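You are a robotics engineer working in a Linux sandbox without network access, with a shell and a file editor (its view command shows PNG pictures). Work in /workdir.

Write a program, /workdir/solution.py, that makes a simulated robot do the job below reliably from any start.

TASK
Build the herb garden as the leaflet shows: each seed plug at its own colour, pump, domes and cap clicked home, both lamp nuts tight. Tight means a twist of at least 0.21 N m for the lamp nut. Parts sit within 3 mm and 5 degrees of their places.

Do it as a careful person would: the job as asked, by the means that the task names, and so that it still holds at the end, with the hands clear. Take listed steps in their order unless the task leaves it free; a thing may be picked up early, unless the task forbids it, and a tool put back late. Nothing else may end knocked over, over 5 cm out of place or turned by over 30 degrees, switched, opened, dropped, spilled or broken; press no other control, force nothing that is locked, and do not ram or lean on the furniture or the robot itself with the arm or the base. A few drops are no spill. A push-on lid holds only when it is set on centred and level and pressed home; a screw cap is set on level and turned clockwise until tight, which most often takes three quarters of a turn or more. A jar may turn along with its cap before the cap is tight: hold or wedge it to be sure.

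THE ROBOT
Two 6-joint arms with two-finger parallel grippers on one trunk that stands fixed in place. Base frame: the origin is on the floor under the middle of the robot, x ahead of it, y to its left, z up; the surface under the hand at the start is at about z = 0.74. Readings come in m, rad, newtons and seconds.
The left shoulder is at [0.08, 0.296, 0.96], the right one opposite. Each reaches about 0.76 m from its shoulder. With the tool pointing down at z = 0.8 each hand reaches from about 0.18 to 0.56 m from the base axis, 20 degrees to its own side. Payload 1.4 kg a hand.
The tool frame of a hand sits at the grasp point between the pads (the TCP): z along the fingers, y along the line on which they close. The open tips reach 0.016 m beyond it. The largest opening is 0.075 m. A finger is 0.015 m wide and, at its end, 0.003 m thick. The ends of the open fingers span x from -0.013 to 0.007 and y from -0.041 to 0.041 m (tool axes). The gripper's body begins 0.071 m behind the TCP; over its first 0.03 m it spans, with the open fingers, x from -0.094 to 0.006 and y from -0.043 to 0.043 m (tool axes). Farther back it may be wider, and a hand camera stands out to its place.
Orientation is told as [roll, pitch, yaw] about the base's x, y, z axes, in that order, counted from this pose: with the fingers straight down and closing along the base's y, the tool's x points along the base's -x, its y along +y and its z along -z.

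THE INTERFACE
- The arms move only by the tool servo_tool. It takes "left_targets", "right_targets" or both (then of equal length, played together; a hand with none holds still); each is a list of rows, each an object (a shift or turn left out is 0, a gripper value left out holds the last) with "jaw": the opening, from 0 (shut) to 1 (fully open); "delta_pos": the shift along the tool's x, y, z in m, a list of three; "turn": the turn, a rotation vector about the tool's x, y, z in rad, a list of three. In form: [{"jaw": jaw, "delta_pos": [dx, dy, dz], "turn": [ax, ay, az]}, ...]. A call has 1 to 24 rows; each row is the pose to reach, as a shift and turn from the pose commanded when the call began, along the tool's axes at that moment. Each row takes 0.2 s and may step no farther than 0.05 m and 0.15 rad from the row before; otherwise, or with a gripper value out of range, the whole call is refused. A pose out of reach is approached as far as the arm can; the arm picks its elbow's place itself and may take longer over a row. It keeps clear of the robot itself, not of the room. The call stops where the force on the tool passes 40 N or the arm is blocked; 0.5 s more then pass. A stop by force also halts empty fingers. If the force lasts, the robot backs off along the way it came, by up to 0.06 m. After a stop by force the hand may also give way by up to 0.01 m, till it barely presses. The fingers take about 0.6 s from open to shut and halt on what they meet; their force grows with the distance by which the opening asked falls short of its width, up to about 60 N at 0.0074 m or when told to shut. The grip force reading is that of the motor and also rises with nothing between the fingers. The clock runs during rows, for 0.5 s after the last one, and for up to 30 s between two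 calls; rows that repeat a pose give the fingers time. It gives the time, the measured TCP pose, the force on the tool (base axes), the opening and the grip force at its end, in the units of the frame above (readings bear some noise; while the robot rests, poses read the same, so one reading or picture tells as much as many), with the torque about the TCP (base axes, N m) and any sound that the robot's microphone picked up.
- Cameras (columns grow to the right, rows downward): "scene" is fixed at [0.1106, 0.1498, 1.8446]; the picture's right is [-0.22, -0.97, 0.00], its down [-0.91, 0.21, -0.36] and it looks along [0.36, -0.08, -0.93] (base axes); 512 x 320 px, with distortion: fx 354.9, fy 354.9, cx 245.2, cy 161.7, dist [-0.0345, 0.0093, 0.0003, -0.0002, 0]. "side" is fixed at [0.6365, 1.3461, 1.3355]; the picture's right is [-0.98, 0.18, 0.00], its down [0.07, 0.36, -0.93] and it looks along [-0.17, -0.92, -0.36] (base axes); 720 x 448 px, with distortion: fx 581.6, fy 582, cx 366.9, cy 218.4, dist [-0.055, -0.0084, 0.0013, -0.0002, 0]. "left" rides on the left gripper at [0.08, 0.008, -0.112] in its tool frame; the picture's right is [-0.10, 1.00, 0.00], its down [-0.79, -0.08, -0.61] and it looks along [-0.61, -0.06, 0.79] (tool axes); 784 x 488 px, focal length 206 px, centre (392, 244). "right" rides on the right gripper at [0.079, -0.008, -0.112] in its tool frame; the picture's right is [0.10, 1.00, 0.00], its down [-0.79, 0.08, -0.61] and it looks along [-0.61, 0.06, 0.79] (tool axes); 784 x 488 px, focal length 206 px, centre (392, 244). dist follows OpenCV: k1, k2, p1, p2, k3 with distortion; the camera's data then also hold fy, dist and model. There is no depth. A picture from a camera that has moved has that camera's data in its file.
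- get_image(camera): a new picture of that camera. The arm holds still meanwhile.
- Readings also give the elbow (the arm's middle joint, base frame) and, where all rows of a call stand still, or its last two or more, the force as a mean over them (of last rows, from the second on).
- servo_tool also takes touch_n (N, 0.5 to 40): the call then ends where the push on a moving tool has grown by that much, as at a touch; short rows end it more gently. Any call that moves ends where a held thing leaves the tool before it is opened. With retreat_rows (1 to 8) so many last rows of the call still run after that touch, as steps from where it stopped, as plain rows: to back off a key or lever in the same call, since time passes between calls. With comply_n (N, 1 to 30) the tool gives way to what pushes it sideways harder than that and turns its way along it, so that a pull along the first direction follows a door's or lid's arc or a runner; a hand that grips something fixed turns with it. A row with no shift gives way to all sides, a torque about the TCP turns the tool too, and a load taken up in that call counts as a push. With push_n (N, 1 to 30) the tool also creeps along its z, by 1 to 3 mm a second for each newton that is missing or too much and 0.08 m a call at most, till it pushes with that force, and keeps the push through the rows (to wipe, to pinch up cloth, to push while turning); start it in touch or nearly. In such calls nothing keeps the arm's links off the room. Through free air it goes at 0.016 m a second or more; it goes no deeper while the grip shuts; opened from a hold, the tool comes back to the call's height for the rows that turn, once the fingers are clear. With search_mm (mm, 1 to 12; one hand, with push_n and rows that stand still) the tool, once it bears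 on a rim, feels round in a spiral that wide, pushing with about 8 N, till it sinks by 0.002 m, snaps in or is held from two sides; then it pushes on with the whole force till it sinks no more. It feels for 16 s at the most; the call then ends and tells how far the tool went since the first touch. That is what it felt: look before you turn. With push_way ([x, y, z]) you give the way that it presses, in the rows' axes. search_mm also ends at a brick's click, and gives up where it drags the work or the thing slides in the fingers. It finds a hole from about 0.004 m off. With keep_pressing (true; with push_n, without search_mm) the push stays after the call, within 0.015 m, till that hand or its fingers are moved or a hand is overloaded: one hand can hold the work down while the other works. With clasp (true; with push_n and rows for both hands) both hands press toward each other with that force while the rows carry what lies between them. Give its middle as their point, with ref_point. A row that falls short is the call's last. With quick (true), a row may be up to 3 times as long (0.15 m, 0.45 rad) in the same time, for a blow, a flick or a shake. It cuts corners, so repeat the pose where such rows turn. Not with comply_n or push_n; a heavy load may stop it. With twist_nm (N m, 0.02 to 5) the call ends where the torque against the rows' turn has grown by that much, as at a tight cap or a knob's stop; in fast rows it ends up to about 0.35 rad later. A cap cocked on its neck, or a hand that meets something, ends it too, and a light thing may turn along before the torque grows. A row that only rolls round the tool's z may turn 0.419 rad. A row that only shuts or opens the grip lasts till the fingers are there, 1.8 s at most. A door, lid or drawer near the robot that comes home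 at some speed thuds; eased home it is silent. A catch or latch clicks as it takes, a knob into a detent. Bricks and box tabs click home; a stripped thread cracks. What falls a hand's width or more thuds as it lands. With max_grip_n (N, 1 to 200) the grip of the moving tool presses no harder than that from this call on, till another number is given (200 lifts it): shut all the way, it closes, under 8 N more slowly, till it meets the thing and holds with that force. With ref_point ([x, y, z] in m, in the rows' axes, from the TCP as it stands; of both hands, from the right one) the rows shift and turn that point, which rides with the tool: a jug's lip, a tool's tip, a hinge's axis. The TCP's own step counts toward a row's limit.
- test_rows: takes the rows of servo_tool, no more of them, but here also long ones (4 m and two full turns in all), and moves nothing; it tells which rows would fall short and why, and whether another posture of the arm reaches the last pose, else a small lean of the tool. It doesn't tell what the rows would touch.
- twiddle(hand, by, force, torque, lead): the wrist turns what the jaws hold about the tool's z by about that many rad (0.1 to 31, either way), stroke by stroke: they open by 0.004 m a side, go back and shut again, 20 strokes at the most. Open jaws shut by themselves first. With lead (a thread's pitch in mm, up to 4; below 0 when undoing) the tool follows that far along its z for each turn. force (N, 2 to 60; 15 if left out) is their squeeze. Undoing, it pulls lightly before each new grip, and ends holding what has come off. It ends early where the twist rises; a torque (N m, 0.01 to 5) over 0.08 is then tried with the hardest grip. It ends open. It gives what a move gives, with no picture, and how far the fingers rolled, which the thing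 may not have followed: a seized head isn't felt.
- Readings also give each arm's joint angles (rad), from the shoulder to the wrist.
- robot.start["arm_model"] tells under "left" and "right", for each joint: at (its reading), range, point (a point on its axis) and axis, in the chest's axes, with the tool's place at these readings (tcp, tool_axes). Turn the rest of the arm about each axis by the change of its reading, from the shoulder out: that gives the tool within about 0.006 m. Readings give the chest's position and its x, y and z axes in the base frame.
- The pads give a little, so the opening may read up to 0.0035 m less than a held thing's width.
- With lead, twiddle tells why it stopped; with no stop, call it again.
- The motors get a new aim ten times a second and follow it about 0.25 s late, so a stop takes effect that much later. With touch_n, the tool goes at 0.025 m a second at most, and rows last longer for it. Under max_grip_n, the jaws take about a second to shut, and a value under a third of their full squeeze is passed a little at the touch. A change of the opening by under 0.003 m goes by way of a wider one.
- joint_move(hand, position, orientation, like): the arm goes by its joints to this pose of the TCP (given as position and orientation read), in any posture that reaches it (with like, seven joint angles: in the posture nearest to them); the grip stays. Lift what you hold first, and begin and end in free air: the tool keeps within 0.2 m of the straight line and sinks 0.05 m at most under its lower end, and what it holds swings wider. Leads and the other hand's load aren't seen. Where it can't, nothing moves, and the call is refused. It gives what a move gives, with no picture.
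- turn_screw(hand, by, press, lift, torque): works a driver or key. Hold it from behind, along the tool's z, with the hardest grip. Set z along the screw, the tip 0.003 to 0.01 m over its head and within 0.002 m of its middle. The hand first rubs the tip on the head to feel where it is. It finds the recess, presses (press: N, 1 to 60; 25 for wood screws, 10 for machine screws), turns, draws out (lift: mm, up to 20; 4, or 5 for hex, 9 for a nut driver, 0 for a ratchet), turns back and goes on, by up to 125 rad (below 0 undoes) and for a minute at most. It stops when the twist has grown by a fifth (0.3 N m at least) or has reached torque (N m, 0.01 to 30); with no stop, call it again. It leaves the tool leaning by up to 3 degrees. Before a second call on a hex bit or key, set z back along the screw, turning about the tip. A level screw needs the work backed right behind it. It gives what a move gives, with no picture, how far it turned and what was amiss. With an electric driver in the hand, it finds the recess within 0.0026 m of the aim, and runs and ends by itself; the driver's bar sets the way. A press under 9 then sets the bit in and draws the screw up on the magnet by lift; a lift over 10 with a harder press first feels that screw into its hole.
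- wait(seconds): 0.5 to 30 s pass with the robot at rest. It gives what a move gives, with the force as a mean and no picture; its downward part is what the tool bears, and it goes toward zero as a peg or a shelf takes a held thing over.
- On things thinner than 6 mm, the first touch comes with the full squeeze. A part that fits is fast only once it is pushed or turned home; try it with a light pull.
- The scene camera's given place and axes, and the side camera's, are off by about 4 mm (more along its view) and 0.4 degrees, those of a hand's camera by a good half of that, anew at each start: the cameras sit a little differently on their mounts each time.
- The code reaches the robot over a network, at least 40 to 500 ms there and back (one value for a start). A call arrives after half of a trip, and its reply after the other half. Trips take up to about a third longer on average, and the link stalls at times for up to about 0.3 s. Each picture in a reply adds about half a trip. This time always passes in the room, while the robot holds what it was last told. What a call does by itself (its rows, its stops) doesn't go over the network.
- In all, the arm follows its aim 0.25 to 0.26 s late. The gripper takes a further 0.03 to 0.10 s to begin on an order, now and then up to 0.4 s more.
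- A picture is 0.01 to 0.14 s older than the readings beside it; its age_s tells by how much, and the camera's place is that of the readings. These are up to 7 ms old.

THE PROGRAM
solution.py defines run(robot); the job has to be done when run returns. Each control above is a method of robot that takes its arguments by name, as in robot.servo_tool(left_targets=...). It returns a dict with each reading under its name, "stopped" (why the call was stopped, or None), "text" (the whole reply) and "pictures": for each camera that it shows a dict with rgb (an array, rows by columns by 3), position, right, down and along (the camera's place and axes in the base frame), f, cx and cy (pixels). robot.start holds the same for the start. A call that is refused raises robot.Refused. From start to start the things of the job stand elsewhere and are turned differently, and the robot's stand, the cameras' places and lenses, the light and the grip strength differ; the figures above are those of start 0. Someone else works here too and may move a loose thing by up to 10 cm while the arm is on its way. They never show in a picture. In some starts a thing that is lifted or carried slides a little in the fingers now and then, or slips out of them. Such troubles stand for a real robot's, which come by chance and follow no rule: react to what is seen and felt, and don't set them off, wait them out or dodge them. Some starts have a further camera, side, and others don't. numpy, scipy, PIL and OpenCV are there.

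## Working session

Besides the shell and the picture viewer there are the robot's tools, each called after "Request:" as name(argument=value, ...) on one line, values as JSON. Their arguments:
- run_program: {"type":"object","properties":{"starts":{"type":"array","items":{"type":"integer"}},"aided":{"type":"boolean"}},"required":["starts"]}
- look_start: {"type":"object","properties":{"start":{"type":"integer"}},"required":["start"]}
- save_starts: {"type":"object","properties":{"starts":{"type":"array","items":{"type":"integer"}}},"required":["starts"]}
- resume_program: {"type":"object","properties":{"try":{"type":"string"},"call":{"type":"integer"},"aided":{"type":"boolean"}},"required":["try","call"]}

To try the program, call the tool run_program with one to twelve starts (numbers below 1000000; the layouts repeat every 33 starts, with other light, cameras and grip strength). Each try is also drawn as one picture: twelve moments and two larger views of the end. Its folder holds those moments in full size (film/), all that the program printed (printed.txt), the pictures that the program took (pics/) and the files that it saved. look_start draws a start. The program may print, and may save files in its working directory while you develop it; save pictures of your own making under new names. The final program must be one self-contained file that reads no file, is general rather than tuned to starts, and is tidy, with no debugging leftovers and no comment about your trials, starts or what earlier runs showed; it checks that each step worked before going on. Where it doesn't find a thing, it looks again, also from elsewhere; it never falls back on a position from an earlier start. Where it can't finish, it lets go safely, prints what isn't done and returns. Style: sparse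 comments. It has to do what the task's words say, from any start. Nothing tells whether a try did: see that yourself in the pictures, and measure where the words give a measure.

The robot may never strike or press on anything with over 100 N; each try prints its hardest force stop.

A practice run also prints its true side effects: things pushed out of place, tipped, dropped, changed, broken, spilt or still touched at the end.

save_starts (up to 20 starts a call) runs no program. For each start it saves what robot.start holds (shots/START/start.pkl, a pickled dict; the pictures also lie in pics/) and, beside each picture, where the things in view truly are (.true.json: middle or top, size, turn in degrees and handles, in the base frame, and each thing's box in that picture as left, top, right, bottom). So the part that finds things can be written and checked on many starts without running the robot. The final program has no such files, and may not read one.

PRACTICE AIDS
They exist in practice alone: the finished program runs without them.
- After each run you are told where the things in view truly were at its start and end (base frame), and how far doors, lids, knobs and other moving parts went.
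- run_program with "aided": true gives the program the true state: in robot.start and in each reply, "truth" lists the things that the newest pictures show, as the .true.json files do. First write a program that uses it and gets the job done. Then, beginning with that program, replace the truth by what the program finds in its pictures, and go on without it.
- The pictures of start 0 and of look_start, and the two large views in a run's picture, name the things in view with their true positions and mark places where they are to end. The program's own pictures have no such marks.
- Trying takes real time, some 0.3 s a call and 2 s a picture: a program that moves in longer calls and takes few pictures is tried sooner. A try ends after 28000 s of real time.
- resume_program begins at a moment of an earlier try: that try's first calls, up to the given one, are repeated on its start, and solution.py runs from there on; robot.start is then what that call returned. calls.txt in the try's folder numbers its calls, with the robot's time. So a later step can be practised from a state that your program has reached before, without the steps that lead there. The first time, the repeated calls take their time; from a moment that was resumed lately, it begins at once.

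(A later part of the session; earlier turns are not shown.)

```bash
cd /workdir && cat src/07_world.py src/08_arm.py
```

```text
# ---------------------------------------------------------------- finding things

def tint(rgb):
    total = rgb[..., 0] + rgb[..., 1] + rgb[..., 2] + 20
    return np.log(total), (rgb[..., 0] - rgb[..., 1]) / total, (rgb[..., 1] - rgb[..., 2]) / total


def resemblance(rgb, colour):
    """1 where the colours agree and about 0 for the table's wood."""
    seen, wanted, wood = tint(rgb), tint(np.float32(colour)), tint(np.float32(WOOD))
    hue = (seen[1] - wanted[1]) ** 2 + (seen[2] - wanted[2]) ** 2
    gap = (wood[1] - wanted[1]) ** 2 + (wood[2] - wanted[2]) ** 2
    return np.exp(-hue / np.maximum(0.32 * gap, 0.006) - (seen[0] - wanted[0]) ** 2 / 0.32)


def hollows(view):
    light = tint(np.float32(view.rgb))[0]
    return np.clip(4 * (cv2.blur(light, (31, 31)) - light), 0, 1)


def glints(view):
    blue = cv2.GaussianBlur(np.log(np.float32(view.rgb[..., 2]) + 20), (0, 0), 1)
    return np.clip(2 * cv2.morphologyEx(blue, cv2.MORPH_TOPHAT, np.ones((13, 13), np.uint8)), 0, 1)


class Slices:
    """Level maps of the table, each the mean of what the views show at one height."""

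    def __init__(self, views, bounds, cell, screens=()):
        self.views, self.corner, self.cell, self.screens = views, bounds[0], cell, screens
        self.size = tuple(int(n) for n in (bounds[1] - bounds[0]) / cell)

    def at(self, height, cue):
        total, count = np.zeros((2, *self.size[::-1]), np.float32)
        for view in self.views:
            C, eye = inv(view.T) @ pose((*self.corner, height)), view.T[:3, 3]
            H = view.lens @ (C[:3, (0, 1, 3)] * (self.cell, self.cell, 1))
            warp = functools.partial(cv2.warpPerspective, M=H, dsize=self.size,
                                     flags=cv2.INTER_LINEAR | cv2.WARP_INVERSE_MAP)
            seen = warp(np.uint8(~view.hidden))
            seen &= np.add.outer(H[2, 1] * np.arange(self.size[1]), H[2, 0] * np.arange(self.size[0])) > -H[2, 2]
            for T, shape in self.screens:
                corners = carry(T, shape.corners)
                if height + 5 * MM < corners[:, 2].max() < eye[2] - 0.02:
                    stretch = (eye[2] - height) / (eye[2] - np.maximum(corners[:, 2:], height))
                    shadow = (eye[:2] + (corners[:, :2] - eye[:2]) * stretch - self.corner) / self.cell
                    cv2.fillConvexPoly(seen, cv2.convexHull(np.int32(shadow.round())), 0)
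            total += seen * (warp(cue(view)) if callable(cue) else resemblance(warp(view.rgb) * view.arm.balance, cue))
            count += seen
        return total / (count + 1)

    def candidates(self, kind, rest, floor):
        """Poses at which a part's marks stand out, the likeliest first."""
        shape = SHAPES[kind]
        if kind == 'rack':
            marks = [(0.019, hollows, [Solid(WOOD, pocket) for pocket in shape.solids[0].pockets])]
        elif kind == 'stand':
            marks = [(level, glints, shape.solids) for level in (0.157, 0.172)]
        else:
            level = LEVELS[kind] * MM if tilt_of(rest) < 0.1 else carry(rest, shape.centre)[2]
            marks = [(level, colour, [s for s in shape.solids if s.colour == colour])
                     for colour in dict.fromkeys(s.colour for s in shape.solids)]
        period = SYMMETRY.get(kind, 1) if abs(rest[2, 2]) > 0.99 else 360
        yaws = np.arange(0, period * DEG, 2 * self.cell / shape.radius)
        half = int((shape.radius + 0.015) / self.cell)
        y, x = np.mgrid[-half:half + 1, -half:half + 1] * self.cell
        scores = np.zeros((len(yaws), *self.size[::-1]), np.float32)
        for level, cue, solids in marks:
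            points = carry(inv(rest), np.c_[x.ravel(), y.ravel(), np.full(x.size, level)])
            inside = Shape(*solids).distance(points).reshape(x.shape) < 0
            if inside.any():
                gap = self.cell * (cv2.distanceTransform(np.uint8(~inside), cv2.DIST_L2, 5) - 0.5)
                around = (gap > 3 * MM) & (gap < 14 * MM)
                picture = self.at(floor + level, cue)
                kernel = np.float32(inside / inside.sum() - around / around.sum())
                for score, yaw in zip(scores, yaws):
                    turned = cv2.warpAffine(kernel, cv2.getRotationMatrix2D((half, half), -yaw / DEG, 1), kernel.shape)
                    score += cv2.filter2D(picture, -1, turned)
        best = scores.max(0)
        while best.max() > 0.1:
            row, column = np.unravel_index(best.argmax(), best.shape)
            place = self.corner + np.array([column, row]) * self.cell
            dbg2(kind, place, best.max())
            yield pose((*place, floor), rz(yaws[scores[:, row, column].argmax()])) @ rest
            cv2.circle(best, (int(column), int(row)), int(0.022 / self.cell), 0, -1)


LEVELS = {'tank': 69, 'bar': 15.8, 'deck': 4.6, 'basket': 37, 'dome': 24, 'cap': 15, 'nut': 10, 'pump': 24,
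          **dict.fromkeys(HERBS, 54)}


def best_views(views, T, shape, others, number):
    def amount(view):
        return Outline(view, T, shape, view.robot() + others).weight.sum() if view.shows(T, shape) else 0
    return sorted(views, key=amount)[:-number - 1:-1]


def likeness(views, T, shape, others, solids=None):
    """How well the views show a shape's own colours where it would be seen."""
    corners = np.vstack([s.body.corners for s in solids or shape.solids])
    points = carry(T, corners.min(0) + np.ptp(corners, axis=0) * (0.5 + 0.45 * np.tanh(DRAWS[:120, :3])))
    marks = [0]
    for view in views:
        eye, pixels = view.T[:3, 3], view.pixels(carry(inv(view.T), points))
        _, colour, owner = cast([Posed(T, shape)] + view.robot() + others, eye, unit(points - eye))
        seen = (owner == 0) & view.contains(pixels)
        marks.extend(np.nan_to_num(resemblance(view.colours(pixels[None])[0], colour)[seen], nan=0.8))
    return np.mean(marks)


class Thing(Frame):
    def __init__(self, belief, kind, T, sigma, parent=None):
        super().__init__(belief, T, sigma, parent)
        self.kind, self.shape = kind, SHAPES[kind]

    @property
    def middle(self):
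        return carry(self.T, self.shape.centre)


class World:
    """The things on the table, as far as they are known."""

    def __init__(self, belief, views):
        self.belief = belief
        self.things = []
        slices = Slices(views, np.array([(0.1, -0.9), (1.1, 0.9)]), 5 * MM)
        wood = np.argwhere(cv2.medianBlur(slices.at(TABLE, WOOD), 5) > 0.6)[:, ::-1]
        self.bounds = slices.corner + slices.cell * np.percentile(wood, (0.3, 99.7), axis=0)
        slab = box(*(self.bounds[1] - self.bounds[0]) / MM, -30, -15)
        self.backdrop = Posed(pose((*self.bounds.mean(0), TABLE)), Shape(Solid(WOOD, slab)))

    def all(self, *kinds):
        return [thing for thing in self.things if thing.kind in kinds]

    def scene(self, *without):
        return [Posed(thing.T, thing.shape) for thing in self.things if thing not in without] + [self.backdrop]

    def missing(self, kind):
        return COUNTS.get(kind, 1) - len(self.all(kind))

    def observe(self, view, thing):
        return observe(view, thing.T, thing.jacobian(), thing.shape, self.scene(thing))

    def track(self, view, thing):
        """Measures a thing in a view, and seeks it close by if it is not quite where it was."""
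        match = self.observe(view, thing)
        if match.support < 0.55 and match.amount > 10:
            others, shape = self.scene(thing), thing.shape
            A = adjoint(inv(thing.T) @ pose(thing.middle))
            sigmas = [doubt((s, s, 0.5), (0.3, 0.3, min(20, 0.06 * s / shape.radius))) for s in (3, 8)]
            sigmas += [doubt(s, min(12, 0.1 * s / shape.radius)) for s in (2, 4)]
            found = max((fit([view], thing.T, shape, A * sigma ** 2 @ A.T, others) for sigma in sigmas),
                        key=lambda found: found.support - 5 * abs((found.T - thing.T)[2, 3]))
            dbg('    sought', thing.kind, '%.2f %.2f' % (match.support, found.support), difference(thing.T, found.T) / doubt(1, 1))
            if found.support > max(0.55, match.support + 0.15):
                step = difference(thing.T, found.T)
                thing.nudge(step)
                thing.loosen(np.repeat(norm(step.reshape(2, 3), axis=1), 3))
                match = self.observe(view, thing)
        return match

    def add(self, kind, T, views):
        thing = Thing(self.belief, kind, T, doubt(2, (1, 1, 4 * (kind in SYMMETRY))))
        for view in best_views(views, T, thing.shape, self.scene(), 10 if thing.shape.radius > 0.1 else 4):
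            self.observe(view, thing)
        self.things.append(thing)
        return thing

    def floor_under(self, point, *without):
        return max(TABLE, point[2] - cast(self.scene(*without), point, -EZ[None])[0][0])

    def ground(self, thing, floor):
        """Takes in that a part rests on a level floor."""
        T = levelled(thing.kind, thing.T)
        T = raised(T, floor - carry(T, thing.shape.corners)[:, 2].min())
        thing.loosen(np.r_[0, 0, 0.5, 1 / thing.shape.levers[:2], 0] * MM)
        return thing.pin(T, doubt((FREE, FREE, 0.2), (0.05, 0.05, FREE)), pose(thing.middle))

    def judge(self, kind, T, views):
        """Refines a candidate and tells how well it explains the views."""
        shape, others = SHAPES[kind], self.scene()
        if shape.radius < 0.1:
            T = raised(T, self.floor_under(carry(T, shape.centre)) - carry(T, shape.corners)[:, 2].min())
        views = best_views(views, T, shape, others, 5)
        A = adjoint(inv(T) @ pose(carry(T, shape.centre)))
        turn = (0.3, 0.3, 0.3 / shape.radius)
        if kind not in SYMMETRY and abs(T[2, 2]) > 0.99:
            turn = 0
        for shift in (9, 3) if shape.radius > 0.1 else (3,):
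            match = fit(views, T, shape, A * doubt((shift, shift, 1 if self.things else 6), turn) ** 2 @ A.T, others)
            T = match.T
        alike = likeness(views, match.T, shape, others)
        dbg2('   ', kind, match.T[:3, 3], 'support %.2f alike %.2f amount %d' % (match.support, alike, match.amount))
        return match.support * alike * match.amount / (match.amount + 3 + 2500 * shape.radius ** 2), match.T

    def has_room(self, T, shape):
        points = carry(T, shape.centre + 0.7 * (shape.points - shape.centre))
        for thing in self.things:
            local = carry(inv(thing.T), points)
            behind = (local[:, 0] > 0) & (np.abs(local[:, 1]) < thing.shape.high[1] + 0.01)
            if (behind if thing.kind == 'leaflet' else thing.shape.distance(local) < 0).mean() > 0.15:
                return False
        return True

    def detect(self, views, kinds, tipped=False, floor=TABLE):
        """Adds the missing things of these kinds that the views show."""
        screens = [Posed(t.T, t.shape) for t in self.all('tank', 'leaflet')]
        judged = []
        for kind in filter(self.missing, kinds):
            slices = Slices(views, self.bounds, (5 if SHAPES[kind].radius > 0.14 else 2.5) * MM, screens)
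            for R in TIPPED.get(kind, []) if tipped else [np.eye(3)]:
                free = (T for T in slices.candidates(kind, resting(kind, R), floor) if self.has_room(T, SHAPES[kind]))
                for T in itertools.islice(free, self.missing(kind) + (12 if kind == 'stand' else 4)):
                    judged.append((*self.judge(kind, T, views), kind))
                    if sum(score > 0.52 and k == kind for score, _, k in judged) >= self.missing(kind):
                        break
        for score, T, kind in sorted(judged, key=lambda entry: -entry[0]):
            shape = SHAPES[kind]
            if score > (0.45 if kind == 'stand' else 0.33) and self.missing(kind) and self.has_room(T, shape):
                if kind == 'tank':
                    T = T @ pose(R=rz(np.pi * (T[0, 1] < 0)))
                    T = T @ pose(R=rz(np.pi * (likeness(views, T, shape, [], shape.solids[-1:]) < 0.2)))
                thing = self.add(kind, T, views)
                self.ground(thing, floor if shape.radius > 0.1 else self.floor_under(thing.middle, thing))
                dbg('found', kind, T[:3, 3], '%.2f' % score)

    def find_leaflet(self, views, spots):
        """The leaflet is the leaning plane that holds most of the spots high over the table."""
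        shape = SHAPES['leaflet']
        spots = spots[(np.abs(spots - (0.85, 0, 0.9)) < (0.2, 0.45, 0.07)).all(1)]
        feet = [(spots @ rz(yaw)) - np.outer(spots[:, 2] - TABLE, EX * 150 / 260) for yaw in np.arange(-20, 21) * DEG]
        k = np.argmin([np.median(np.abs(f[:, 0] - np.median(f[:, 0]))) for f in feet])
        x = np.median(feet[k][:, 0])
        y = np.percentile(feet[k][np.abs(feet[k][:, 0] - x) < 0.01, 1], (1, 99)).mean()
        T = pose(R=rz((k - 20) * DEG)) @ pose((x, y, TABLE))
        match = max((fit(views, T @ pose(EY * y), shape, np.diag(doubt((4, 10, 0), (0, 0, 1)) ** 2), self.scene())
                     for y in (-0.04, -0.02, 0, 0.02, 0.04)), key=lambda match: match.support)
        dbg('leaflet', T[:3, 3], difference(T, match.T), match.support)
        self.things.append(Thing(self.belief, 'leaflet', match.T, 0))

    def survey(self, views, spots):
        for kind in ('bar', 'deck', 'tank'):
            self.detect(views, [kind])
        if self.missing('leaflet'):
            self.find_leaflet(views, spots)
        self.detect(views, ['rack'])
        if self.missing('holder'):
            self.detect(views, ['stand'])
        for stand in self.all('stand'):
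            self.things.remove(stand)
            self.things.append(Thing(self.belief, 'holder', np.eye(4), 0, stand))
            self.things.extend(Thing(self.belief, 'post', pose(at), doubt(0.4, (0.5, 0.5, 2)), stand) for at in STORED)
        for tipped in (False, True):
            self.detect(views, ['basket', 'dome', 'cap', 'nut', 'pump', *HERBS], tipped)
# ---------------------------------------------------------------- arms

class Mishap(Exception):
    """A step did not go as it should."""


class Arm:
    """One arm: what it was told, what it reads and where its hand truly is."""

    FRICTION = np.array([8.5, 18, 12.5, 12.5, 13.5, 12.5]) / 1000
    STIFFNESS = np.array([80, 80, 80, 10, 10, 10])

    def __init__(self, robot, belief, side):
        self.side, self.sign = side, SIDES[side]
        self.model = ArmModel(belief, side)
        self.posture = self.held = None
        self.balance = np.ones(3, np.float32)
        self.aim = self.angles(robot.start)
        self.read(robot.start)
        picture = robot.get_image(camera=side)['pictures'][side]
        lens = pose(picture['position'], rot(rotvec(np.c_[picture['right'], picture['down'], picture['along']])))
        self.camera = Frame(belief, inv(shoulder(side) @ forward(self.aim)) @ lens, doubt((1.6, 2, 3), 0.22), self)

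    def mirrored(self, q):
        """The left arm's joint angles, turned into this arm's."""
        return np.array(q) * (self.sign, 1, 1, 1, self.sign, self.sign)

    def angles(self, reply):
        """The joint readings, made finer by the tool's position, which is told with more digits."""
        q = reply[self.side + '_joint angles']
        q = self.mirrored([-q[0], q[1], q[3], q[4], q[5] - np.pi / 2, q[6]])
        miss = reply[self.side + '_position'] - (shoulder(self.side) @ forward(q))[:3, 3]
        return q + 0.3 * np.linalg.pinv(levers(q)[:3]) @ miss

    def read(self, reply):
        q = self.angles(reply)
        self.width = reply[self.side + '_width']
        if not self.posture or (q != self.posture.q).any():
            drive = np.clip((self.aim - q) / (0.5 * self.FRICTION), -1, 1)
            drive[4] = np.clip(drive[4] - self.model.weight(q)[4] / 0.06, -1, 1)
            self.posture = Posture(self.model, q, drive, self.posture)
            self.q = q - self.model.backlash.value * drive

    @property
    def T(self):
        return self.posture.T

    def jacobian(self):
        return self.posture.jacobian()

    def levers(self, point):
        return levers(self.posture.angles, carry(inv(self.T), point))

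    def predict(self, q):
        return self.model.base.T @ forward(q + self.model.error(q) + self.posture.value)

    def reach(self, T, margin=0.07):
        """Rough joint angles for a pose of the hand, or None."""
        true = inverse(inv(self.model.base.T) @ T)
        if true is not None and joint_margin(true - self.model.offset.value) >= margin:
            return true - self.model.offset.value
        return None

    def solve(self, T):
        q = self.reach(T, 0)
        if q is None:
            raise Mishap('a pose is out of reach')
        true = q + self.model.offset.value - self.posture.value
        for _ in range(4):
            q = true - self.model.error(q)
        return q

    def line(self, T, step=0.012, turn=0.08):
        """Joint angles along the straight way to a pose."""
        start = self.T
        twist = difference(start, T)
        count = int(max(norm(twist[:3]) / step, norm(twist[3:]) / turn)) + 1
        return [self.solve(start @ small(twist * (k + 1) / count)) for k in range(count)]

    def lead(self, way):
        """Aims that run ahead of a way by as much as friction holds each joint back."""
        strain, aims = (self.aim - self.q) / self.FRICTION, []
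        for before, q in zip([self.q] + way, way):
            strain = np.clip(0.4 * np.clip(strain, -1, 1) + (q - before) / 0.002, -1, 1)
            aims.append(q + strain * self.FRICTION)
        return aims

    def pushing(self, q, force, point):
        """The aim at which the arm, held at q, pushes down through a point of the room."""
        give = -force * levers(q + self.model.offset.value, carry(inv(self.predict(q)), point))[2] / self.STIFFNESS
        return q + give + np.clip(give, -self.FRICTION, self.FRICTION) * (0, 1, 1, 0, 0, 0)


def rows_needed(start, end, shift, turn):
    for count in itertools.count(max(1, int(np.abs(end - start).max() / turn / 2))):
        poses = [forward(q) for q in np.linspace(start, end, count + 1)]
        steps = np.array([difference(a, b) for a, b in zip(poses, poses[1:])])
        if norm(steps[:, :3], axis=1).max() <= shift and norm(steps[:, 3:], axis=1).max() <= turn:
            return count


def sweep(*corners):
    """Joint angles from the first corner through the others, a row apart and slower toward the end."""
    way = [q for a, b in zip(corners, corners[1:]) for q in np.linspace(a, b, rows_needed(a, b, 0.035, 0.12), False)]
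    return way[1:] + [way[-1] + share * (corners[-1] - way[-1]) for share in (0.65, 0.93, 1)]


def settling(way):
    """Rows to stand still after a way: a nearly stretched arm is slow to come to rest."""
    delay = 7 / (np.array(way)[::-1, 2] - STRAIGHT)
    return max(1, int((np.abs(delay - delay[0]) - np.arange(len(way))).max()) - 1)


class Body:
    """Both arms and the calls that drive them."""

    def __init__(self, robot):
        self.robot = robot
        self.belief = Belief()
        self.arms = self.left, self.right = [Arm(robot, self.belief, side) for side in SIDES]

    def play(self, ways, width=None, **options):
        """Sends the arms through their aims, side by side, and returns the last reply."""
        jaw = {} if width is None else {'jaw': float(np.clip(width / OPEN, 0, 1))}
        rows = [np.array([arm.aim for arm in ways])]
        for k in range(max(map(len, ways.values()))):
            aims = np.clip([way[min(k, len(way) - 1)] for way in ways.values()], JOINT_LOW - 0.03, JOINT_HIGH + 0.03)
            count = max(rows_needed(a, b, 0.049, 0.148) for a, b in zip(rows[-1], aims))
            rows.extend(np.linspace(rows[-1], aims, count + 1)[1:])
        for first in range(1, len(rows), 24):
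            part = dict(zip(ways, np.swapaxes(rows[first:first + 24], 0, 1)))
            for arm, aims in part.items():
                steps = [difference(forward(arm.aim), forward(q)).round(7).tolist() for q in aims]
                options[arm.side + '_targets'] = [dict(delta_pos=step[:3], turn=step[3:], **jaw) for step in steps]
            reply = self.robot.servo_tool(**options)
            for arm, aims in part.items():
                arm.aim = arm.angles(reply) if reply['stopped'] else aims[-1]
            for arm in self.arms:
                arm.read(reply)
            dbg_reply(reply)
            if reply['stopped']:
                break
        return reply

    def picture(self, arm):
        return View(arm, self.robot.get_image(camera=arm.side)['pictures'][arm.side])
```

```bash
cd /workdir && cat src/09_motion.py src/10_grasps.py
```

```text
# ---------------------------------------------------------------- moving and looking

HOME = (0.45, 0.0, 1.35, 1.45, 0, 0)
SURVEY = [(0.0, 0.12, 1.27, 1.48, 0.0, 0.0), (0.68, 0.47, 1.07, 1.46, -0.28, -0.9), (0.4, 0.7, 0.72, 1.36, -0.12, -0.9),
          (-0.15, 0.7, 0.72, 1.36, -0.22, 0.41), (-0.71, 0.72, 0.73, 1.21, 0.25, -0.4),
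          (-0.61, 0.41, 1.23, 1.4, 0.1, 0.9), (0.06, 0.16, 1.54, 1.06, 0.0, 0.0)]
ROOMY = 0.03


def clearance(balls, things, floor=TABLE):
    """The least gap between each set of balls and the things or the table."""
    points, radii = balls[..., :3].reshape(-1, 3), balls[..., 3].ravel()
    bottoms = points[:, 2] - radii
    gaps = np.minimum(bottoms - floor, ROOMY)
    for thing in things:
        T, shape = thing.T, thing.shape
        corners = carry(T, shape.corners)
        low, high = corners.min(0), corners.max(0)
        near = np.flatnonzero(bottoms < high[2] + ROOMY)
        for k in (1, 0):
            near = near[np.abs(points[near, k] - (low[k] + high[k]) / 2) < (high[k] - low[k]) / 2 + radii[near] + ROOMY]
        if len(near):
            gaps[near] = np.minimum(gaps[near], shape.distance(carry(inv(T), points[near])) - radii[near])
    return gaps.reshape(balls.shape[:-1]).min(-1)


def arm_balls(arm, q, width):
    T, points, _ = linkage(q + arm.model.offset.value)
    balls = hand_balls(round(width, 3))
    centres = np.vstack([carry(T, balls[:, :3]), np.linspace(points[3], points[2], 7)])
    return np.c_[carry(arm.model.base.T, centres), np.r_[balls[:, 3], 0.05, [0.04] * 6]]


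def shape_balls(T, shape):
    return np.c_[carry(T, shape.points), np.zeros(len(shape.points))]


class Mover(Body):
    """Moves the arms clear of the things and keeps track of these."""

    def tour(self):
        views = []
        for stops in zip(SURVEY, SURVEY[:1] + SURVEY[-2:0:-1] + SURVEY[-1:]):
            goals = {arm: arm.mirrored(q) for arm, q in zip(self.arms, stops)}
            self.play({arm: sweep(arm.aim, q) + [q] for arm, q in goals.items()})
            views.extend(self.picture(arm) for arm in self.arms)
        return views

    def survey(self):
        views = self.tour()
        for arm in self.arms:
            own = [view for view in views if view.arm is arm]
            balance_colours(own)
            calibrate_mount(own)
        spots = calibrate(self.belief, views)
        self.world = World(self.belief, views)
        self.world.survey(views, spots)

    def obstacles(self, *without):
        return [thing for thing in self.world.things if thing not in without]

    def gaps(self, arm, way, width):
        balls = np.array([arm_balls(arm, q, width) for q in way])
        if arm.held:
            load = [shape_balls(arm.predict(q) @ arm.held.local, arm.held.shape) for q in way]
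            balls = np.concatenate([balls, load], axis=1)
        travel = np.r_[0, np.cumsum(norm(np.diff(balls[..., :3], axis=0), axis=2).mean(1))]
        return clearance(balls, self.obstacles(arm.held)), travel

    def route(self, arm, goal, width):
        """The lowest way to a posture that keeps clear of everything."""
        tried = []
        for rises in sorted(itertools.product((0, 0.04, 0.09, 0.15, 0.22), repeat=2), key=sum):
            way = sweep(arm.q, *[lifted(q, rise) for q, rise in zip((arm.q, goal), rises) if rise], goal)
            fine = [arm.q] + [q for a, b in zip([arm.q] + way, way) for q in ((a + b) / 2, b)]
            gaps, travel = self.gaps(arm, fine, max(width, arm.width))
            needed = np.minimum(gaps[0] + 0.15 * travel, gaps[-1] + 0.15 * (travel[-1] - travel)) - MM
            tried.append(((gaps - np.minimum(needed, 0.025)).min(), way))
            if tried[-1][0] >= 0:
                return way
        slack, way = max(tried, key=lambda entry: entry[0])
        dbg('tight route', slack, [round(t[0] * 1000) for t in tried], (gaps * 1000).round())
        if slack < -0.015:
            raise Mishap('there is no free way for the arm')
        return way

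    def follow(self, ways, width=None, **options):
        aims = {arm: arm.lead(way) for arm, way in ways.items()}
        rest = max(settling([arm.q] + way) for arm, way in ways.items())
        if self.play({arm: way + way[-1:] * rest for arm, way in aims.items()}, width, **options)['stopped']:
            raise Mishap('a move was stopped')

    def go(self, goals, width=None):
        """Moves arms to postures; an arm with no goal gets out of the way first."""
        for arm in self.arms:
            if arm not in goals and np.abs(arm.q - arm.mirrored(HOME)).max() > 0.1:
                self.follow({arm: self.route(arm, arm.mirrored(HOME), arm.width)})
        self.follow({arm: self.route(arm, q, width or 0) for arm, q in goals.items()}, width)

    def glide(self, goals, step=0.012, **options):
        """Moves hands straight to poses."""
        self.follow({arm: arm.line(T, step) for arm, T in goals.items()}, **options)

    def rise(self, arms, height):
        """Lifts hands straight up, or as nearly so as they can."""
        ways = {}
        for arm in arms:
            try:
                ways[arm] = arm.line(raised(arm.T, height))
            except Mishap:
                ways[arm] = [lifted(arm.q, share * height) for share in (0.25, 0.5, 0.75, 1)]
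        self.follow(ways)

    def jaws(self, arms, width, rows=2, **options):
        """Opens or shuts grippers on slack arms."""
        self.play({arm: [arm.q] * rows for arm in arms}, width, **options)

    def trim(self, goals, points, turning):
        """Takes out small level errors at a point of each hand with the wrist, which sticks least."""
        ways = {}
        for arm, T in goals.items():
            now, point, count = arm.T, carry(inv(arm.T), points[arm]), 2 + turning
            miss = np.r_[(carry(T, point) - carry(now, point))[:2], rotvec(T[:3, :3] @ now[:3, :3].T)[2]]
            step = np.zeros(6)
            step[3:3 + count] = np.linalg.solve(levers(arm.posture.angles, point)[[0, 1, 5][:count], 3:3 + count],
                                                miss[:count])
            way = np.sign(step) * (np.abs(step) > 0.0015)
            run_up, aim = arm.q - way * (arm.FRICTION + 0.012), arm.q + step + way * arm.FRICTION
            ways[arm] = [run_up, run_up, aim - 0.01 * way, aim, aim]
            dbg_trim(arm, step)
        if self.play(ways)['stopped']:
            raise Mishap('a move was stopped')

    def look(self, arm, *things):
        """Takes a picture and corrects the belief by it. Tells how well each given thing showed."""
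        view, world = self.picture(arm), self.world
        eye = view.T[:3, 3]
        marks = [t for t in self.obstacles(*things) if t.kind != 'leaflet' and view.shows(t.T, t.shape)]
        marks = sorted(marks, key=lambda t: norm(t.middle - eye) - t.shape.radius)[:4]
        matches = [world.observe(view, mark) for mark in marks] + [world.track(view, thing) for thing in things]
        dbg_view(self, view, things, matches, marks)
        return matches[len(marks):]
# ---------------------------------------------------------------- choosing grasps

Grip = namedtuple('Grip', 'widths tips force')
Hold = namedtuple('Hold', 'cost arm lean azimuth width G')


def all_round(width):
    return dict.fromkeys(range(0, 360, 15), width)


# A part's width (mm) at each turn of the hand about it, the height of the fingertips on it, and the squeeze.
GRIPS = {'basket': Grip(all_round(32), 41, 15), 'dome': Grip(all_round(39.8), 12, 30),
         'cap': Grip(all_round(35.6), 4.5, 40), 'nut': Grip(all_round(30.4), 3, 25),
         'deck': Grip(all_round(26.6), 8, 50), 'pump': Grip({0: 31.7, 90: 39.7, 180: 31.7, 270: 39.7}, 11, 40),
         'post': Grip(dict.fromkeys((0, 90, 180, 270), 15.8), 122, 50), 'bar': Grip({0: 48, 180: 48}, 3, 30),
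         'tank': Grip({90: 37, 270: 37}, 55, 35), **dict.fromkeys(HERBS, Grip(all_round(24), 48, 12))}
LEANS = (0, 10, 20, 30, 40, 50, 57)
STEEP_LEANS = (-45, -38, 63, 70)
SPARE = 0.014
PAD = np.array([0.5, 0, 10]) * MM


@functools.lru_cache(maxsize=None)
def grasp_pose(kind, lean, azimuth):
    """The hand's pose in a part's axes."""
    tips = max(6.1 * np.sin(lean * DEG), -4.2 * np.sin(lean * DEG)) + 6 * max(np.cos(lean * DEG), 0)
    return pose(EZ * (GRIPS[kind].tips + tips) * MM, rz(azimuth * DEG) @ ry(-lean * DEG) @ DOWN) @ pose(-PAD)


def hover_height(kind):
    return max(0.03, SHAPES[kind].high[2] - GRIPS[kind].tips * MM + 0.012)


def awkwardness(q, T, gap):
    lean = 180 - tilt_of(T) / DEG
    return (abs(lean - 10) / 15 + (q[5] / 1.2) ** 2 + 2 * abs(q[4]) + 6 * max(0, 0.75 - q[2])
            + 6 * max(0, 0.2 - joint_margin(q)) + 500 * max(0, 0.008 - gap))


def matching(kind, picks, puts):
    """The cheapest pair of holds that are one and the same grip on a part."""
    period = SYMMETRY.get(kind, 1)
    cheapest = {(hold.arm, hold.lean, hold.azimuth % period): hold for hold in reversed(puts)}
    pairs = [(pick, cheapest.get((pick.arm, pick.lean, pick.azimuth % period))) for pick in picks]
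    return min(((pick.cost + put.cost, pick, put) for pick, put in pairs if put), key=lambda p: p[0], default=None)


class Planner(Mover):
    """Decides how to hold a part, and where to set it down between two grips."""

    def rate(self, arm, poses, width, rise, things):
        """The cost of each pose of the hand; infinite where it can't come down there from above."""
        costs, usable = np.full(len(poses), np.inf), []
        for k, T in enumerate(poses):
            above = arm.reach(raised(T, rise))
            q = None if above is None else arm.reach(T)
            if q is not None:
                usable.append((k, above, arm_balls(arm, q, width)))
        if usable:
            balls = np.array([entry[2] for entry in usable])
            for (k, above, _), gap in zip(usable, clearance(balls, things, TABLE - MM)):
                if gap > 1.5 * MM:
                    costs[k] = awkwardness(above, poses[k], gap)
        return costs

    def holds(self, thing, T, leans=LEANS, arms=None, at=(0, 0, 0), rise=0, without=()):
        """The ways to hold a part that lies at this pose, the best first."""
        kind, found = thing.kind, []
        widths, things = GRIPS[kind].widths, self.obstacles(thing, *without)
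        for arm, width in itertools.product(arms or self.arms, set(widths.values())):
            grips = [(lean, azimuth, pose(at) @ grasp_pose(kind, lean, azimuth))
                     for lean in leans for azimuth in widths if widths[azimuth] == width]
            grips = [grip for grip in grips if abs(T[2] @ grip[2][:, 1]) < 0.3 and T[2] @ grip[2][:, 2] < -0.3]
            costs = self.rate(arm, [T @ G for _, _, G in grips], width * MM + SPARE, max(rise, hover_height(kind)), things)
            found += [Hold(cost + 10 * abs(T[2] @ G[:, 1]), arm, lean, azimuth, width * MM, G)
                      for cost, (lean, azimuth, G) in zip(costs, grips) if cost < np.inf]
        return sorted(found, key=lambda hold: hold.cost)

    def any_holds(self, thing, T):
        return self.holds(thing, T, LEANS + STEEP_LEANS + tuple(range(80, 315, 10) if tilt_of(T) > 0.5 else ()))

    def spots(self, thing, arms, reserved):
        """Free places for a part, the handiest first."""
        world = self.world
        if thing.kind == 'deck':
            yield carry(world.all('tank')[0].T, EZ * SHAPES['tank'].high[2])
            return
        low, high = world.bounds
        places = np.array(list(itertools.product(*map(np.arange, low + 0.04, high - 0.04, (0.01, 0.01)), [TABLE])))
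        bar = world.all('bar')[0]
        if thing.kind != 'nut' and not bar.parent:
            places = np.vstack([places, carry(bar.T, np.linspace((-0.12, 0, 0.0158), (0.12, 0, 0.0158), 25))])
        room = np.full(len(places), 1.0)
        for other in self.obstacles(thing) + reserved:
            outside = np.abs(carry(inv(other.T), places) - other.shape.centre) - (other.shape.high - other.shape.centre)
            level = np.maximum(outside, 0) * norm(other.T[:2, :3], axis=0)
            room = np.minimum(room, norm(level, axis=1) + (other is bar) * (places[:, 2] > TABLE + 0.01))
        cost = 2 * norm(places - thing.middle, axis=1) + 50 * np.maximum(0, 0.065 - room)
        for arm in arms:
            cost += 10 * np.maximum(0, np.abs(norm(places[:, :2] - shoulder(arm.side)[:2, 3], axis=1) - 0.37) - 0.07)
        cost[room < 0.032] = np.inf
        while cost.min() < np.inf:
            place = places[cost.argmin()]
            cost[norm(places - place, axis=1) < 0.04] = np.inf
            yield place

    def plan(self, thing, puts, reserved=None):
        """The hold with which to pick a part up, and the pose in between, unless that hold is one of the puts."""
        kind, picks = thing.kind, self.any_holds(thing, thing.T)
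        if not picks:
            raise Mishap(f'the {kind} cannot be gripped where it is')
        direct = matching(kind, picks, puts)
        if direct:
            return direct[1], None
        arms, options = {hold.arm for hold in picks[:1] + puts[:1]}, []
        rests = [np.eye(3)] + [thing.T[:3, :3]] * int(tilt_of(thing.T) > 0.5)
        for place in itertools.islice(self.spots(thing, arms, reserved or []), 25):
            onward = puts
            for R in rests:
                period = SYMMETRY.get(kind, 1) if R[2, 2] > 0.9 else 360
                for yaw in range(0, period, 30):
                    T = pose(place) @ resting(kind, rz(yaw * DEG) @ R)
                    there = self.any_holds(thing, T)
                    first, second = matching(kind, picks, there), matching(kind, there, onward or there)
                    if first and second:
                        options.append((first[0] + second[0] + 0.3 * len(options), first[1], T))
                if options:
                    break
                onward = there
            if len(options) >= 3:
                break
        if not options:
            raise Mishap(f'there is no place to set the {kind} down')
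        return min(options, key=lambda option: option[0])[1:]
```

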